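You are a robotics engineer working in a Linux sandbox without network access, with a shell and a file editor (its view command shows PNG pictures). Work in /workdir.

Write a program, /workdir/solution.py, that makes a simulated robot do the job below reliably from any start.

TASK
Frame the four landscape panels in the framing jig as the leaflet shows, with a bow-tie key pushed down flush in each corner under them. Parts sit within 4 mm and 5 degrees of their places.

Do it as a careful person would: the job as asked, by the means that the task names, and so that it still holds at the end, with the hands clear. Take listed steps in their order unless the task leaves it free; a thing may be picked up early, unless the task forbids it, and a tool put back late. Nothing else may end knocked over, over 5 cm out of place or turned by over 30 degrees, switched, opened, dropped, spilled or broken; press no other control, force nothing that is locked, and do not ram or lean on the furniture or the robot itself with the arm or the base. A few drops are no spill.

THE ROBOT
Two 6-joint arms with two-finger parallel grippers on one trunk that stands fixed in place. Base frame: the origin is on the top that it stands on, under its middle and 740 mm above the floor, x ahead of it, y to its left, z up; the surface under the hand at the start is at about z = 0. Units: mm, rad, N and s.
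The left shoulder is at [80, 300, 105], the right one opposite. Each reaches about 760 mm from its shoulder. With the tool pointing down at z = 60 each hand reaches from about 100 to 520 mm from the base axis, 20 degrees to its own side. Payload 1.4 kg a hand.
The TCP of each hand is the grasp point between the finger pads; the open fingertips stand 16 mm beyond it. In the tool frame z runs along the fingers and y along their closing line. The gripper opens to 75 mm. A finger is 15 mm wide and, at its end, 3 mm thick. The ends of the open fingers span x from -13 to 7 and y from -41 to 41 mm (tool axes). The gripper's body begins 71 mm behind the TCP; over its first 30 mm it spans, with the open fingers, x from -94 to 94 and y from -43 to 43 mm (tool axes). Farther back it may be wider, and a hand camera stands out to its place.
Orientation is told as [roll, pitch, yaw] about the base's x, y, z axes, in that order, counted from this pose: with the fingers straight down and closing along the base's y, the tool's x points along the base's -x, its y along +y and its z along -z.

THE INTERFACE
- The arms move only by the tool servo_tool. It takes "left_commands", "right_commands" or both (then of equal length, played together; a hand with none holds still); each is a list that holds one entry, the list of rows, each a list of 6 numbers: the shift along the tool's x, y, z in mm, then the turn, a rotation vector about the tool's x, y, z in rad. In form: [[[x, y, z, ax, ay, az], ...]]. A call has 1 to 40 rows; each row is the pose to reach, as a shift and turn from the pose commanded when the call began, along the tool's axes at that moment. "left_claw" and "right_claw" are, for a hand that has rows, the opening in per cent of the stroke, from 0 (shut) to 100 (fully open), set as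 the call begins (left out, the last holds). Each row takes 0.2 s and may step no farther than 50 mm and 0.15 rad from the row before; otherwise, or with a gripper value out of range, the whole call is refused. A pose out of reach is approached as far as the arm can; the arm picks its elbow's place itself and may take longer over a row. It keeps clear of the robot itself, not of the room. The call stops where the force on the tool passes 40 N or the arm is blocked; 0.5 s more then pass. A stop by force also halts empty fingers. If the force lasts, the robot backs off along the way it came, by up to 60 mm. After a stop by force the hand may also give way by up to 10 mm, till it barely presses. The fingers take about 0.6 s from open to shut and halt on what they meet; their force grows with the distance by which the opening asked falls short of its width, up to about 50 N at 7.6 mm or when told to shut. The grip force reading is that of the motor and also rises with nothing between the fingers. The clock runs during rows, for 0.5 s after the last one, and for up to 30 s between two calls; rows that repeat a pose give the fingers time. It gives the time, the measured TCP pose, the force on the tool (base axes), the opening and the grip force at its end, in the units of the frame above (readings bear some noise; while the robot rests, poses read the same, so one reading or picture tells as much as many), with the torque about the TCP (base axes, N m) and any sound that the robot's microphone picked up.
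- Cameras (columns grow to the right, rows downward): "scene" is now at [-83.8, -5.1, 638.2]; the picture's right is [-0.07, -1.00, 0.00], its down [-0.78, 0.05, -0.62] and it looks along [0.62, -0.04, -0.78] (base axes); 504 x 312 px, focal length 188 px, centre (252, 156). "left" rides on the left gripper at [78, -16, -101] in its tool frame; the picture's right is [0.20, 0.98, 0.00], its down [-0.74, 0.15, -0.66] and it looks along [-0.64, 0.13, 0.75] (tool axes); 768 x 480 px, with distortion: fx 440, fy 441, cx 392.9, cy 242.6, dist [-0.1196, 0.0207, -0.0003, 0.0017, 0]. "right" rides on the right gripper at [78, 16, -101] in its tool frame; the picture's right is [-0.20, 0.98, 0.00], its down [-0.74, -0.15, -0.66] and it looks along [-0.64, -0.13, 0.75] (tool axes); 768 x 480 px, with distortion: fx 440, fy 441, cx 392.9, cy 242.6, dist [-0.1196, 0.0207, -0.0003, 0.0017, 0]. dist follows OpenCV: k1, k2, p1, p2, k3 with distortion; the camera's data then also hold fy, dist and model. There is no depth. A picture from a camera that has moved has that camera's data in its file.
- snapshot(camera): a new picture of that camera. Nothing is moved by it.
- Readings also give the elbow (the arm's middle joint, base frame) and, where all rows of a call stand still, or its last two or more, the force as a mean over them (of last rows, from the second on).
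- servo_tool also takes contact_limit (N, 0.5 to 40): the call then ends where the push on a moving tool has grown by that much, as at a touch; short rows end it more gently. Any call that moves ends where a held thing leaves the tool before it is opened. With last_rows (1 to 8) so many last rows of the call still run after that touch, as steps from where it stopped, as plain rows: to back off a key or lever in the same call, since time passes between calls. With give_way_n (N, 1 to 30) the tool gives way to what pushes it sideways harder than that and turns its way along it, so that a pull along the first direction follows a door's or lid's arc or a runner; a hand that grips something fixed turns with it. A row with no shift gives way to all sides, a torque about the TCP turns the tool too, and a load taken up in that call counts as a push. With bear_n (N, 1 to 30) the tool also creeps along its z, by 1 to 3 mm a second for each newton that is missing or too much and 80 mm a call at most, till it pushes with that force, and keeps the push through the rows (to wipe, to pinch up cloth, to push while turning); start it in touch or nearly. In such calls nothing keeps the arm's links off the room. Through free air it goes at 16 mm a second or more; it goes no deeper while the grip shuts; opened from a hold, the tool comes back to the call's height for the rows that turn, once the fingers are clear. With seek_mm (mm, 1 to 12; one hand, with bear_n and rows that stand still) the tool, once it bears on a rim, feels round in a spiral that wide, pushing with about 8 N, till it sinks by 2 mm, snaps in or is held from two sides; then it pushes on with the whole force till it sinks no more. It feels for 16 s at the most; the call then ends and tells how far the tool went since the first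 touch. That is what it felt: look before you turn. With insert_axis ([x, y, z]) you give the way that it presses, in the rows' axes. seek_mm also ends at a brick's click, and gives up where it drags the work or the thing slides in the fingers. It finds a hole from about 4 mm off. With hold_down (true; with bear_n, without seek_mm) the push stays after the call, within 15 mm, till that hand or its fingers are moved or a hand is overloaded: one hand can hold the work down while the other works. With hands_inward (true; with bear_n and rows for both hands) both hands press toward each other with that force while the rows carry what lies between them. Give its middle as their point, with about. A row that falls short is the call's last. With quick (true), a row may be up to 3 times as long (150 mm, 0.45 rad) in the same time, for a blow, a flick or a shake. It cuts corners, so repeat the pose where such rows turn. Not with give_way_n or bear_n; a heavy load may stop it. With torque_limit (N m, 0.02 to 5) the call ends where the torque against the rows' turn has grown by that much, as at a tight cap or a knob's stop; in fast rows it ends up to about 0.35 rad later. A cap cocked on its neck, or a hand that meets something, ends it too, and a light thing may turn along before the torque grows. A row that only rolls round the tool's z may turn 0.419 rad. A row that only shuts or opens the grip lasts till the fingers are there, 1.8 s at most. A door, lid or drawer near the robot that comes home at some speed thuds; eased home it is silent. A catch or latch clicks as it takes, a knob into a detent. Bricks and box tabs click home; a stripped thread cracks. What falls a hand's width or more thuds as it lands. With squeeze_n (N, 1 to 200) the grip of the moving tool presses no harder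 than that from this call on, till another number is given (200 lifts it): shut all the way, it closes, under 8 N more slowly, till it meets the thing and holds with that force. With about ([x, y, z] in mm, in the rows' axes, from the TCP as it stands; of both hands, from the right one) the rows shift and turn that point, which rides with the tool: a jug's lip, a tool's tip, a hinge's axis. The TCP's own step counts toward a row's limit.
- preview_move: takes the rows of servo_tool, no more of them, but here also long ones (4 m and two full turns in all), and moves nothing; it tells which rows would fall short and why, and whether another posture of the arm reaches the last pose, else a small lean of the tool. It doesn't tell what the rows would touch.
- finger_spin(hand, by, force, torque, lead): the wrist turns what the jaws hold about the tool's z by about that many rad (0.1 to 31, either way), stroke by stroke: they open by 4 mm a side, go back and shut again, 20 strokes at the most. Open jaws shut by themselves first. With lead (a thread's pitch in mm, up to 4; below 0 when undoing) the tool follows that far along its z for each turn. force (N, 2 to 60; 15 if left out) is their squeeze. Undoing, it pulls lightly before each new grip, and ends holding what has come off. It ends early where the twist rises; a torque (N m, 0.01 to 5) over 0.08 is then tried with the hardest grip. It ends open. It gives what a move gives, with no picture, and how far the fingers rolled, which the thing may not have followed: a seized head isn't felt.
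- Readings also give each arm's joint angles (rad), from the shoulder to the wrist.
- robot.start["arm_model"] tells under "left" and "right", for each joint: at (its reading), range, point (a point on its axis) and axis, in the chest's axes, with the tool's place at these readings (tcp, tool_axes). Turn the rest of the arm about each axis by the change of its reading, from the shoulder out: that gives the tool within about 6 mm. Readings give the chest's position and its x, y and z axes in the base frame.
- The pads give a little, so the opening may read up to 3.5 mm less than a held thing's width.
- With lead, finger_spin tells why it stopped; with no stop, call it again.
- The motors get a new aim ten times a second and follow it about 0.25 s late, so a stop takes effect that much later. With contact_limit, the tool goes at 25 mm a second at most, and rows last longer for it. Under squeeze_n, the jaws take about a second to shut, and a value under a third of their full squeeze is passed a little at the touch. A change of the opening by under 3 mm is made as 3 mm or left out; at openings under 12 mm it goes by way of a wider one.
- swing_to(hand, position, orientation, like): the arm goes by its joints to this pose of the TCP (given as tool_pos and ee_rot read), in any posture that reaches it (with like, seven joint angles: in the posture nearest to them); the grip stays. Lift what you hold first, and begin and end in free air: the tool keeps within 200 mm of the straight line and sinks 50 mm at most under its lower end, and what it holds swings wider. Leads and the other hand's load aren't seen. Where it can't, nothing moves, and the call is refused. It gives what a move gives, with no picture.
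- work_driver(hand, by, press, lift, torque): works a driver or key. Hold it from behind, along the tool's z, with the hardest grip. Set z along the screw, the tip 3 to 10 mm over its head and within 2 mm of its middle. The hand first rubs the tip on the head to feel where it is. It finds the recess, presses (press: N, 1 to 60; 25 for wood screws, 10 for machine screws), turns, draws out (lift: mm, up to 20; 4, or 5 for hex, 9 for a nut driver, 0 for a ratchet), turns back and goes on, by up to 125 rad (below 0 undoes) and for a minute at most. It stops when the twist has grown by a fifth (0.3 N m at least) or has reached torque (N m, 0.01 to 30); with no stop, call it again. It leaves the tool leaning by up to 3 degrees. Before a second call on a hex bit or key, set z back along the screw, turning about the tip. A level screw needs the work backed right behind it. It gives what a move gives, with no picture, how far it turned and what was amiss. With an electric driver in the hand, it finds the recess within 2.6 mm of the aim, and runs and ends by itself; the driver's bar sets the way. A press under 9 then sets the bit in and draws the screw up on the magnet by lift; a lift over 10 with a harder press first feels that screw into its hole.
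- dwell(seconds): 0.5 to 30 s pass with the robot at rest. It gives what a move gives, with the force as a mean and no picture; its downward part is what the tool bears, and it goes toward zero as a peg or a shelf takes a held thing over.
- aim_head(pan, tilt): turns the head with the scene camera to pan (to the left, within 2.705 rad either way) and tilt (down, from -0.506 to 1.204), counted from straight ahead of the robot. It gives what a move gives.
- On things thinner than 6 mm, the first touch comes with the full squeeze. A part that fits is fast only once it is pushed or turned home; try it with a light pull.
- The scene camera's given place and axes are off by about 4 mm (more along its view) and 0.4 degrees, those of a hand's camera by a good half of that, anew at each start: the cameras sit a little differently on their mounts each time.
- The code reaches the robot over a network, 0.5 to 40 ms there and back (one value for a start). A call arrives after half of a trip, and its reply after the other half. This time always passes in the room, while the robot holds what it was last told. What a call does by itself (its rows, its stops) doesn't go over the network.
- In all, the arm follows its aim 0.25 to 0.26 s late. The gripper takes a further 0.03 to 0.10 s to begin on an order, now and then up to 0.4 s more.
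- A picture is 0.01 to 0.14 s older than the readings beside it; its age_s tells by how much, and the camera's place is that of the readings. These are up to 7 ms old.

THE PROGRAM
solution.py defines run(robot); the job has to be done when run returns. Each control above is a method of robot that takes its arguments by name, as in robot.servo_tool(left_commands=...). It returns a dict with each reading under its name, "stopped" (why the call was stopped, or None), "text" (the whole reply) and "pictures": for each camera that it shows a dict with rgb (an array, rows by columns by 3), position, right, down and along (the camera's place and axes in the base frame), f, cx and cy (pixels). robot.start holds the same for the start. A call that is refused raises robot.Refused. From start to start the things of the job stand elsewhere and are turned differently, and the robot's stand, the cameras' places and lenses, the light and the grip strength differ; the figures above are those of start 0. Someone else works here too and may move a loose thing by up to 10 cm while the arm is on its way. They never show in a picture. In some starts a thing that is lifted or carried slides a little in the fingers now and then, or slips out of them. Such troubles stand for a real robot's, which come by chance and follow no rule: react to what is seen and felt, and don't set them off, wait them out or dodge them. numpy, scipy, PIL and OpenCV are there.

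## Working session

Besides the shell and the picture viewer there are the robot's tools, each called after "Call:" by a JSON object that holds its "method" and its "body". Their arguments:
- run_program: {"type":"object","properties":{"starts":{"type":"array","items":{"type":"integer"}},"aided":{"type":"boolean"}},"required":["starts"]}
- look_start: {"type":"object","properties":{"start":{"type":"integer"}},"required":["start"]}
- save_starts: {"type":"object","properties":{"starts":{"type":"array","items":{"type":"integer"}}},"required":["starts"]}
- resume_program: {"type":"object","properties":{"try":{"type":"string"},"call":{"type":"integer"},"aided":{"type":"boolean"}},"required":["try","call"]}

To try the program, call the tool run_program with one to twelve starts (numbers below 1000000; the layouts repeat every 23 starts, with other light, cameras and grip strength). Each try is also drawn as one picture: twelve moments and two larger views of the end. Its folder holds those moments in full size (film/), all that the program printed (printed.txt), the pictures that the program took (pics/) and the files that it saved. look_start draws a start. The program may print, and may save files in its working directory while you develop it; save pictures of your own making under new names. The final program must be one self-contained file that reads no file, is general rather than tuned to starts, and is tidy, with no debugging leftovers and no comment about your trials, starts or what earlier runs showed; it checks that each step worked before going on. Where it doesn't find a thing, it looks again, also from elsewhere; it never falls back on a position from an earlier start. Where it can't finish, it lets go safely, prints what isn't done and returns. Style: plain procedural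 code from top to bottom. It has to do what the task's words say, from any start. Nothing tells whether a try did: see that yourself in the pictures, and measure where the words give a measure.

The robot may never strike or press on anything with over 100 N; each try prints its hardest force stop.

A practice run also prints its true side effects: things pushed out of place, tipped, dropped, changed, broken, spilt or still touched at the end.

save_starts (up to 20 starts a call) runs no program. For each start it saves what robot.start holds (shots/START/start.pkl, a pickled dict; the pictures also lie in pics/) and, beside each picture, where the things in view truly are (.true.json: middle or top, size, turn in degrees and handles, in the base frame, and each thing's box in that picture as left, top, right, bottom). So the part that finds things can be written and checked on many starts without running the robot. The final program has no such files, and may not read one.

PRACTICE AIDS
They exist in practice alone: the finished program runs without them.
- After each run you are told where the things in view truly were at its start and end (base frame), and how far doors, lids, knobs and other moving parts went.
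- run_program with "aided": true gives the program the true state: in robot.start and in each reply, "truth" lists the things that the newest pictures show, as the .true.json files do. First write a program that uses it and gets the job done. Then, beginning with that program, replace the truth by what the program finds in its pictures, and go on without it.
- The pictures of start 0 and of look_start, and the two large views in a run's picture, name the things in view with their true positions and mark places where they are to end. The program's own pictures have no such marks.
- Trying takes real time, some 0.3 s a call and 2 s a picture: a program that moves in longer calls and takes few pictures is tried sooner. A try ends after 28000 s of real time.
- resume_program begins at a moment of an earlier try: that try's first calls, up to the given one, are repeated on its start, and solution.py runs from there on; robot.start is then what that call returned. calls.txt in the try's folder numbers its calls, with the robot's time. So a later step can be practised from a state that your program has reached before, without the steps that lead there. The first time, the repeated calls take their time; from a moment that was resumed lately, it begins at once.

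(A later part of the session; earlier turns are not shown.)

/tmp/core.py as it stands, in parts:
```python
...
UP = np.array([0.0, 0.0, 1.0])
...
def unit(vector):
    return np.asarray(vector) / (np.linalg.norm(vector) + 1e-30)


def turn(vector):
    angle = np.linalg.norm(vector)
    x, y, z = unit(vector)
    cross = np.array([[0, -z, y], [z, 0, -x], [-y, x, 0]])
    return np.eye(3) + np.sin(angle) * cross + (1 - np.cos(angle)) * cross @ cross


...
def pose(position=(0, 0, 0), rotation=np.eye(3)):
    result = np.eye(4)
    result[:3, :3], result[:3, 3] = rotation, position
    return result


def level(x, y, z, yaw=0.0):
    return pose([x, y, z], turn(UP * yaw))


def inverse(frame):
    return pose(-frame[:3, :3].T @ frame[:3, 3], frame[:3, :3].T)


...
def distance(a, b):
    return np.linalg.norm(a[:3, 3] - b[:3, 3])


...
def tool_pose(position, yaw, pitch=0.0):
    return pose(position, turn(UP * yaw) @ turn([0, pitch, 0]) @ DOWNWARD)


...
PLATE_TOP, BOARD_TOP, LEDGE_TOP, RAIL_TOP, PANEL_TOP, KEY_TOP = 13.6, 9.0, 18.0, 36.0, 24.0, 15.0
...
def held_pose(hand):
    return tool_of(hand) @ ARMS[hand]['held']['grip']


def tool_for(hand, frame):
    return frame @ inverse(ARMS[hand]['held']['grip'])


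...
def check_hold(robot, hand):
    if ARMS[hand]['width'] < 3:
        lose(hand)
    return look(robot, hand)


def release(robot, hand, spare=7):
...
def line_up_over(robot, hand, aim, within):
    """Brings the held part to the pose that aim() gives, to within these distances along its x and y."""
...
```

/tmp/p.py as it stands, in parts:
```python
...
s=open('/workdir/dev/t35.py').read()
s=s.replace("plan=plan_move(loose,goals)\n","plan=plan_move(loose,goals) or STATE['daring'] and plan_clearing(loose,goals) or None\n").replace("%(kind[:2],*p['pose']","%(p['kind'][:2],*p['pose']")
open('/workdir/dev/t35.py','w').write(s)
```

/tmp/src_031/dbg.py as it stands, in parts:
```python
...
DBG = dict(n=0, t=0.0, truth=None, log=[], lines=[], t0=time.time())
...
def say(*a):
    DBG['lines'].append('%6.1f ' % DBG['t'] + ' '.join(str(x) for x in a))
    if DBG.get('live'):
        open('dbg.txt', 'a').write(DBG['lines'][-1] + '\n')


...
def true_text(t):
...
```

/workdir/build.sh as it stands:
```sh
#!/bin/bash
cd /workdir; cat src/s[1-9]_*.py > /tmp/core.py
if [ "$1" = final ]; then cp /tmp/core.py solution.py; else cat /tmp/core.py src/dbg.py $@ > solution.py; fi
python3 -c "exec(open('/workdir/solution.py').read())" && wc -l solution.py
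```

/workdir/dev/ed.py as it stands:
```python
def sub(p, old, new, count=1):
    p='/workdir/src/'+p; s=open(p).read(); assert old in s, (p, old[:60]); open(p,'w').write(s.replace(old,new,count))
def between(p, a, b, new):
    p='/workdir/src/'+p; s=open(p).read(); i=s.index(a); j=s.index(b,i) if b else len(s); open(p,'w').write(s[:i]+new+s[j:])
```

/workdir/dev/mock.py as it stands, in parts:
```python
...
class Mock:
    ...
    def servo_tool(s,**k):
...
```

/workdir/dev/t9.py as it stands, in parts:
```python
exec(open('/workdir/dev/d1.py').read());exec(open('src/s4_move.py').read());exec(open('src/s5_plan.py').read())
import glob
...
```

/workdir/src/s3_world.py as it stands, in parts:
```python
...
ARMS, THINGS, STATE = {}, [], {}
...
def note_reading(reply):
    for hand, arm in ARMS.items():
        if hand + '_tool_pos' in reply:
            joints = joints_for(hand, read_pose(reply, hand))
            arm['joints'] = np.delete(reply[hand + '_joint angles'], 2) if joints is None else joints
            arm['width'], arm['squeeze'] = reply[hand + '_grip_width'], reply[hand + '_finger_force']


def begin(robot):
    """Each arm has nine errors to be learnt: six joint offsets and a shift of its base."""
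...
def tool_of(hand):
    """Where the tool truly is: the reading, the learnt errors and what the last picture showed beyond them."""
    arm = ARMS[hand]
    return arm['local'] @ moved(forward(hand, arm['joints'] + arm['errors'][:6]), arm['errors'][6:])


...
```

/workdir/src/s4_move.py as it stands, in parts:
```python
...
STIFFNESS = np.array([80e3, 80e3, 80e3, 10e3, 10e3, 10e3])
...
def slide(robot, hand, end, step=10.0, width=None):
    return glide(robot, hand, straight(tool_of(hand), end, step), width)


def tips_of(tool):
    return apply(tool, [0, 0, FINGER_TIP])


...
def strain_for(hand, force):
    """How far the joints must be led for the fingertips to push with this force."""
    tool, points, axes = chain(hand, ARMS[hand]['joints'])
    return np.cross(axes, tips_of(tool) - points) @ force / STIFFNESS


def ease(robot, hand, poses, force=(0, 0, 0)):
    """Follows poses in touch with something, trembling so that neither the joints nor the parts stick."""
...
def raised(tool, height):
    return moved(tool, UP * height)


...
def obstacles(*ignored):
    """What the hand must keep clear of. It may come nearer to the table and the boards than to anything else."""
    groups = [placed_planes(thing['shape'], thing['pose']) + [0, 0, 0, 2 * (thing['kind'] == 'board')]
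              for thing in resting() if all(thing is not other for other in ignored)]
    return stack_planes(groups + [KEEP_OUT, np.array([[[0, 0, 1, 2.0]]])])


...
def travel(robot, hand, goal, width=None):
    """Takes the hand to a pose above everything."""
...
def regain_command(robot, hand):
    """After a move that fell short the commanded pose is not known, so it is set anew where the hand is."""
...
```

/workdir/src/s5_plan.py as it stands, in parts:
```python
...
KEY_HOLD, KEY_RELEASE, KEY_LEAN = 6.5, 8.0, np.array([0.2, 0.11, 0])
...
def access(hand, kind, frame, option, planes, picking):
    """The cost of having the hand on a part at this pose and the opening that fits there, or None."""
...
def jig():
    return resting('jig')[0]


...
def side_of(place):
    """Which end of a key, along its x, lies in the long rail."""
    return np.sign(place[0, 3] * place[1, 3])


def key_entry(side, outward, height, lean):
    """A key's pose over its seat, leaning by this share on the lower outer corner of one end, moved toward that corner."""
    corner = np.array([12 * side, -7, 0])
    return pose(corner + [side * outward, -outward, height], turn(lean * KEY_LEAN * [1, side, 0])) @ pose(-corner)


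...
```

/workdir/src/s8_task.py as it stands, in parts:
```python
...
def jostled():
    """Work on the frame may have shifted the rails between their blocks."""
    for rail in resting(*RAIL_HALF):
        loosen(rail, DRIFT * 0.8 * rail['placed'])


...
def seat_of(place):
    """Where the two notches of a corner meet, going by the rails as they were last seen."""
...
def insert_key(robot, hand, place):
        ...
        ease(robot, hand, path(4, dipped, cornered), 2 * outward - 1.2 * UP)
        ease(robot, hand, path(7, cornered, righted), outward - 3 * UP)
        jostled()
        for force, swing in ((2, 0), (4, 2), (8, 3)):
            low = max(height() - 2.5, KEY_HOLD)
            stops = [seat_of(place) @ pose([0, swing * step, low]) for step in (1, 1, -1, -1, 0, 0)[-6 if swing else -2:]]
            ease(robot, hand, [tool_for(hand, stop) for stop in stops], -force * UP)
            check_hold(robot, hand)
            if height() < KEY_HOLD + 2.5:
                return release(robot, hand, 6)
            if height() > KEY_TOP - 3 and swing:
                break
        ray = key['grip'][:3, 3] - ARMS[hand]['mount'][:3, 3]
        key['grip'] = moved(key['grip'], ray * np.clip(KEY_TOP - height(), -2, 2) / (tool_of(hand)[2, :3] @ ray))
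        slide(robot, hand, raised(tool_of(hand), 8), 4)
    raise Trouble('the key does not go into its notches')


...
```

```bash
cd /workdir; cat dev/mj.py; python3 dev/mj.py 031_start19 2 0.8 266 304 306 320
```

```text
import sys,glob
from PIL import Image,ImageDraw
run,cols,scale=sys.argv[1],int(sys.argv[2]),float(sys.argv[3]);d=glob.glob(f'/workdir/runs/{run}*')[0]
fs=sorted(glob.glob(d+'/dbg_*.jpg'));num=lambda f:int(f.split('_')[-1][:-4])
sel=[];crop=None
for a in sys.argv[4:]:
    if a.startswith('c'): crop=tuple(map(int,a[1:].split(',')))
    elif '-' in a: lo,hi=map(int,a.split('-'));sel+=[f for f in fs if lo<=num(f)<=hi]
    else: sel+=[f for f in fs if num(f)==int(a)]
fs=sel or fs
w,h=(768,480) if crop is None else (crop[2]-crop[0],crop[3]-crop[1]);w,h=int(w*scale),int(h*scale)
W=Image.new('RGB',(w*cols,h*((len(fs)+cols-1)//cols)))
for i,f in enumerate(fs):
    im=Image.open(f);im=(im.crop(crop) if crop else im).resize((w,h),Image.LANCZOS);ImageDraw.Draw(im).text((4,h-14),str(num(f)),fill=(0,255,0));W.paste(im,((i%cols)*w,(i//cols)*h))
W.save('/workdir/pics/m1.png')
```

View /workdir/pics/m1.png

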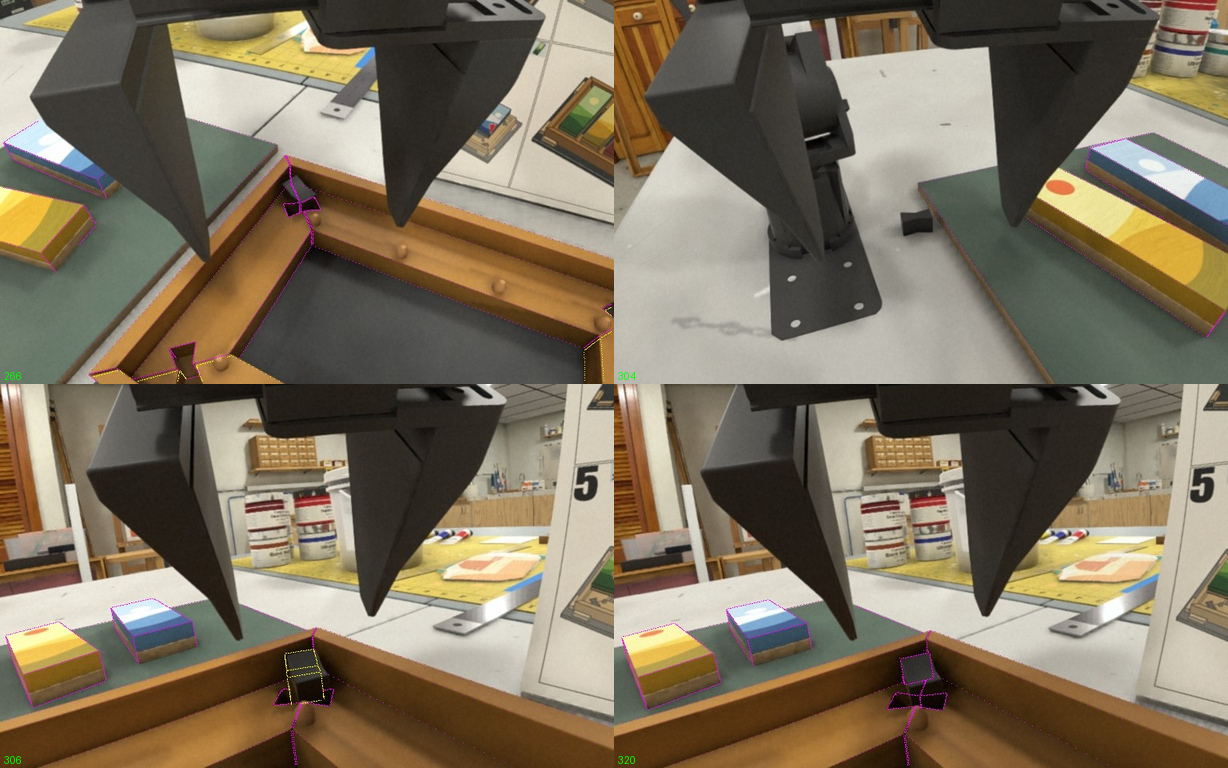

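```bash
cd /workdir; cat > /tmp/e3.py <<'EOF'
exec(open('/workdir/dev/ed.py').read())
sub('s4_move.py', "return np.cross(axes, tips_of(tool) - points) @ force / STIFFNESS", "return force @ np.cross(axes, tips_of(tool) - points).T / STIFFNESS")
sub('s8_task.py', """            if height() < KEY_HOLD + 2.5:
                return release(robot, hand, 6)
            if height() > KEY_TOP - 3 and swing:
                break
""", """            if height() < KEY_HOLD + 2.5 or height() < KEY_TOP - 4 and force > 4:
                return release(robot, hand, 6)
            if height() > KEY_TOP - 3 and swing:
                break
""")
EOF
python3 /tmp/e3.py
cat > dev/e50.py <<'EOF'

LIMIT, WATCHDOG = 3700, 3900
RNG = None
plain_insert = insert_key


def entry3(side, out_x, out_y, height, lean_x, lean_y):
    corner = np.array([12 * side, -7, 0])
    return pose(corner + [side * out_x, -out_y, height], turn([lean_x, side * lean_y, 0])) @ pose(-corner)


def trial(robot, hand, place, index):
    key, side, arm = ARMS[hand]['held'], side_of(place), ARMS[hand]
    noise = pose(RNG.normal(0, 0.6, 3))
    mode = ['two', 'three', 'three', 'three', 'seek'][RNG.integers(5)]
    a, down, lat = [0.2, 0.3][RNG.integers(2)], [1.2, 2.5][RNG.integers(2)], [0, 1.5][RNG.integers(2)]
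    option = dict(key['option'], grip=key['grip'])
    if mode != 'three' or access(hand, 'key', seat_of(place) @ entry3(side, 0, 0, KEY_TOP - 1, a, 0.11), option, obstacles(key), False) is None:
        a = 0.2

    def seat():
        return seat_of(place) @ noise

    def height():
        return (inverse(seat_of(place)) @ held_pose(hand))[2, 3]
    axes = seat_of(place)[:3, :3]
    t0 = DBG['t']
    if mode == 'two':
        def path(rows, start, end):
            return [tool_for(hand, seat() @ key_entry(side, *step)) for step in np.linspace(start, end, rows + 1)[1:]]
        outward, inset = axes @ unit([side, -1, 0]), 3
        over, dipped = (-inset, KEY_TOP + 3, 1), (-inset, KEY_TOP - 2.5, 1)
        cornered, righted = (1, KEY_TOP - 2.5, 1), (0.5, KEY_TOP - 4.5, 0)
        line_up_over(robot, hand, lambda: seat() @ key_entry(side, *over), (1.3, 1.5))
        ease(robot, hand, path(4, over, dipped), -1.2 * UP)
        ease(robot, hand, path(4, dipped, cornered), 2 * outward - 1.2 * UP)
        ease(robot, hand, path(7, cornered, righted), outward - 3 * UP)
    elif mode == 'three':
        o = 1.0 if lat else 3.5
        stops = [(0, -3, -2.5, KEY_TOP + 3, a, 0.11, 0, 0, 0), (4, -3, -2.5, KEY_TOP - 3, a, 0.11, 0, 0, down), (2, -3, -2.5, KEY_TOP - 3, a, 0.11, 0, 0, down),
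                 (4, o, -2.5, KEY_TOP - 3, a, 0.11, lat, 0, down), (1, o, -2.5, KEY_TOP - 3, a, 0.11, lat, 0, down),
                 (5, o, -2.5, KEY_TOP - 2.5, a, 0, lat, 0, down),
                 (4, 0.3, o, KEY_TOP - 3.5, a, 0, 0, lat, down), (2, 0.3, o, KEY_TOP - 3.5, a, 0, 0, lat, down),
                 (8, 0, o, KEY_TOP - 5, 0, 0, 0, lat, 3)]
        steps = np.vstack([np.linspace(p[1:], q[1:], q[0] + 1)[1:] for p, q in zip(stops, stops[1:])])
        line_up_over(robot, hand, lambda: seat() @ entry3(side, *stops[0][1:6]), (1.3, 1.5))
        ease(robot, hand, [tool_for(hand, seat() @ entry3(side, *s[:5])) for s in steps], (steps[:, 5:] * [side, -1, -1]) @ axes.T)
    else:
        line_up_over(robot, hand, lambda: seat() @ pose([0, 0, KEY_TOP + 3]), (1.0, 1.0))
        way = -arm['command'][2, :3]
        reply = robot.servo_tool(**{hand + '_commands': [[[0.0] * 6] * 3]}, bear_n=5, seek_mm=3, insert_axis=way.tolist())
        note_reading(reply)
        say('SEEK', reply['stopped'], 'F', reply[hand + '_force'])
    jostled()
    heights = []
    if mode == 'seek':
        check_hold(robot, hand)
        heights.append(height())
        true = true_text(dict(key, pose=held_pose(hand)))
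        took = DBG['t'] - t0
        note_reading(robot.servo_tool(**{hand + '_commands': [[np.r_[-way * d, 0, 0, 0].tolist() for d in (4, 8, 12, 16, 20, 24, 28, 30)]]}))
        regain_command(robot, hand)
    else:
        for force, swing in ((2, 0), (4, 2)):
            low = max(height() - 2.5, KEY_HOLD + 2)
            stops = [seat() @ pose([0, swing * step, low]) for step in (1, 1, -1, -1, 0, 0)[-6 if swing else -2:]]
            ease(robot, hand, [tool_for(hand, stop) for stop in stops], -force * UP)
            check_hold(robot, hand)
            heights.append(height())
            true = true_text(dict(key, pose=held_pose(hand)))
            if height() < KEY_TOP - 4:
                break
        took = DBG['t'] - t0
        if height() < KEY_TOP - 4:
            here = inverse(seat_of(place)) @ held_pose(hand)
            shift, twist = RNG.normal(0, 1.0, 2), RNG.choice([-0.06, 0.06])
            ease(robot, hand, [tool_for(hand, seat_of(place) @ level(*(here[:2, 3] + shift * s), z, twist * s)) for s, z in ((0.5, 11), (1, 12), (1, 13), (1, 15), (1, 18), (1, 21))])
        else:
            slide(robot, hand, raised(tool_of(hand), 8), 4)
    say('TRIAL', index, mode, a, down, lat, hand[0], 'pitch %.0f' % np.degrees(np.arccos(-key['grip'][2, 2])), seat_of(place)[:2, 3].round(), 'noise', noise[:3, 3].round(1), 'h', np.round(heights, 1), true, 'took %.0f' % took)


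def insert_key(robot, hand, place):
    global RNG
    RNG = RNG or np.random.default_rng(int(abs(jig()['pose'][0, 3]) * 1000))
    tried = STATE.setdefault('tried', [])
    if not any(distance(place, other) < 1 for other in tried):
        tried.append(place)
        for index in range(8):
            trial(robot, hand, place, index)
    return plain_insert(robot, hand, place)
EOF
./build.sh; for s in 0 11 16 19 17 18 20 22; do echo $s; done | xargs -P 2 -n 4 python3 dev/t35.py; ./build.sh dev/e50.py
```

```text
2241 solution.py
0 5s sh(426,-547,t0)R c3.3 r0.28 | ke(167,295,t44)L>(135,25) c10.6 r0.11 | or(246,-591,t0)R c2.2 r0.43
17 6s sh(496,-551,t4)R>(110,-125) c6.6 r0.54 | bl(350,210,t0)R c2.1 r0.23
18 2s sh(445,-505,t0)R c3.5 r0.11
20 4s sh(419,-528,t0)R c2.2 r0.11 | bl(350,210,t0)R c2.1 r0.23
11 10s sh(428,-478,t0)R c2.3 r0.21 | ke(178,-365,t0)R>(185,25) c4.8 r0.15 | ke(156,269,t0)L>(110,50) c8.6 r0.17 | or(216,-424,t0)R c3.4 r0.46
22 6s bl(346,273,t0)L>(135,0) c3.1 r0.59
16 6s sh(422,233,t0)L>(110,100) c3.6 r0.43 | ke(183,333,t0)L c2.6 r0.12 | bl(339,222,t0)R c2.2 r0.21
19 6s sh(433,-520,t0)R c2.3 r0.11 | ke(140,270,t0)L>(135,0) c11.1 r0.13 | bl(350,210,t0)R c2.1 r0.23
2332 solution.py
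```

```bash
cd /workdir; cat > dev/e51.py <<'EOF'

def experiment(robot):
    begin(robot)
    hand = 'left'; arm = ARMS[hand]
    travel(robot, hand, tool_pose([200, 120, 90], -0.6, -0.2), 0)
    slide(robot, hand, raised(tool_of(hand), -50))
    way = -arm['command'][2, :3]
    reply = robot.servo_tool(**{hand + '_commands': [[[0.0] * 6] * 3]}, bear_n=5, seek_mm=3, insert_axis=way.tolist())
    note_reading(reply)
    print('sim', reply['text'][-900:])
    note_reading(robot.servo_tool(**{hand + '_commands': [[np.r_[-way * d, 0, 0, 0].tolist() for d in (4, 8, 12, 16, 20, 24, 28, 30)]]}))
    print('sim', tool_of(hand)[:3, 3])
    regain_command(robot, hand)
    print('sim', tool_of(hand)[:3, 3], DBG['t'])
EOF
./build.sh dev/e51.py
```

```text
2255 solution.py
```

Call:
{"method": "run_program", "body": {"starts": [0], "aided": true}}

```text
start 0: the program ran to its end; ended at 30 s after 6 calls; force stops 0; side effects: none; picture: runs/032_start0/film.png
truly, at the start (base frame, mm): framing jig middle [287.0, -130.0, 13.0], turned 3.0 degrees; long frame rail middle [319.0, 79.0, 27.0], turned -2.0 degrees; short frame rail middle [470.0, 271.0, 27.0], turned -86.0 degrees; bow-tie key middle [187.0, 156.0, 16.0], turned 151.0 degrees; bow-tie key middle [162.0, 295.0, 13.0], turned -174.0 degrees; long frame rail middle [312.0, -390.0, 27.0], turned 178.0 degrees; short frame rail middle [426.0, -547.0, 27.0], turned 88.0 degrees; bow-tie key middle [119.0, -528.0, 7.0], turned -81.0 degrees; green landscape panel middle [343.0, -534.0, 21.0], turned 175.0 degrees; yellow landscape panel middle [276.0, 312.0, 21.0], turned 179.0 degrees; orange landscape panel middle [246.0, -591.0, 21.0], turned -5.0 degrees; blue landscape panel middle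 [360.0, 221.0, 21.0], turned 1.0 degrees; moulding board middle [323.0, 192.0, 5.0], turned -92.0 degrees; framing leaflet middle [628.0, -279.0, 133.0], turned -92.0 degrees; picture board middle [309.0, -504.0, 5.0], turned -92.0 degrees; paint pail middle [778.0, 307.0, 88.0], turned 12.0 degrees
truly, at the end (base frame, mm): framing jig middle [287.0, -130.0, 13.0], turned 3.0 degrees; long frame rail middle [319.0, 78.0, 27.0], turned -2.0 degrees; short frame rail middle [470.0, 271.0, 27.0], turned -86.0 degrees; bow-tie key middle [187.0, 156.0, 16.0], turned 151.0 degrees; bow-tie key middle [162.0, 291.0, 12.0], turned 178.0 degrees; long frame rail middle [312.0, -390.0, 27.0], turned 178.0 degrees; short frame rail middle [426.0, -547.0, 27.0], turned 88.0 degrees; bow-tie key middle [190.0, -437.0, 16.0], turned 70.0 degrees; green landscape panel middle [343.0, -534.0, 21.0], turned 175.0 degrees; yellow landscape panel middle [277.0, 311.0, 21.0], turned 179.0 degrees; orange landscape panel middle [246.0, -591.0, 21.0], turned -5.0 degrees; blue landscape panel middle [360.0, 221.0, 21.0], turned 1.0 degrees; moulding board middle [324.0, 192.0, 5.0], turned -92.0 degrees; picture board middle [309.0, -504.0, 5.0], turned -92.0 degrees
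sim os: [199.4, 121.7, 23.6]
left_ee_rot: [-0.014, -0.208, -0.6]
left_force: [-2.0, 3.0, 8.2]
left_mean force: [-0.48, 0.44, 7.3]
left_ft_torque: [-0.09, -0.06, 0.0]
left_grip_width: 0.0
left_finger_force: 38.9
left_joint angles: [0.885, -0.126, 0.0, 2.34, 0.723, 1.614, 0.279]
left_elbow: [52.1, 310.1, 367.0]
right_tool_pos: [-17.0, -619.0, 135.1]
right_ee_rot: [-0.005, 0.002, -1.803]
right_force: [-0.8, -2.9, 0.4]
right_mean force: [-0.36, -2.96, 0.81]
right_ft_torque: [0.04, -0.01, 0.02]
right_grip_width: 75.0
right_finger_force: 0.1
right_joint angles: [-1.805, 0.396, 0.0, 1.307, 1.44, 1.576, -0.003]
right_elbow: [32.0, -418.8, 348.8]
left joints allow a turn about the tool's z of: [2.443, -1.92]
the left tool went since the first touch: [0.3, -0.1, 0.0]
chest position: [0.1, 0.0, 105.2]
chest axes: [[1.0, 0.0, 0.0001], [0.0, 1.0, 0.0], [-0.0001, 0.0, 1.0]]
head pan, tilt: [-0.068, 0.899]
sim [197.3 125.4  40. ]
sim [196.8 125.   40.2] 30.0
sim 30 s, real 41 s, calls 6
```

```bash
cd /workdir; ./build.sh dev/e50.py; rm -rf /tmp/src_033; cp -r src /tmp/src_033
```

```text
2332 solution.py
```

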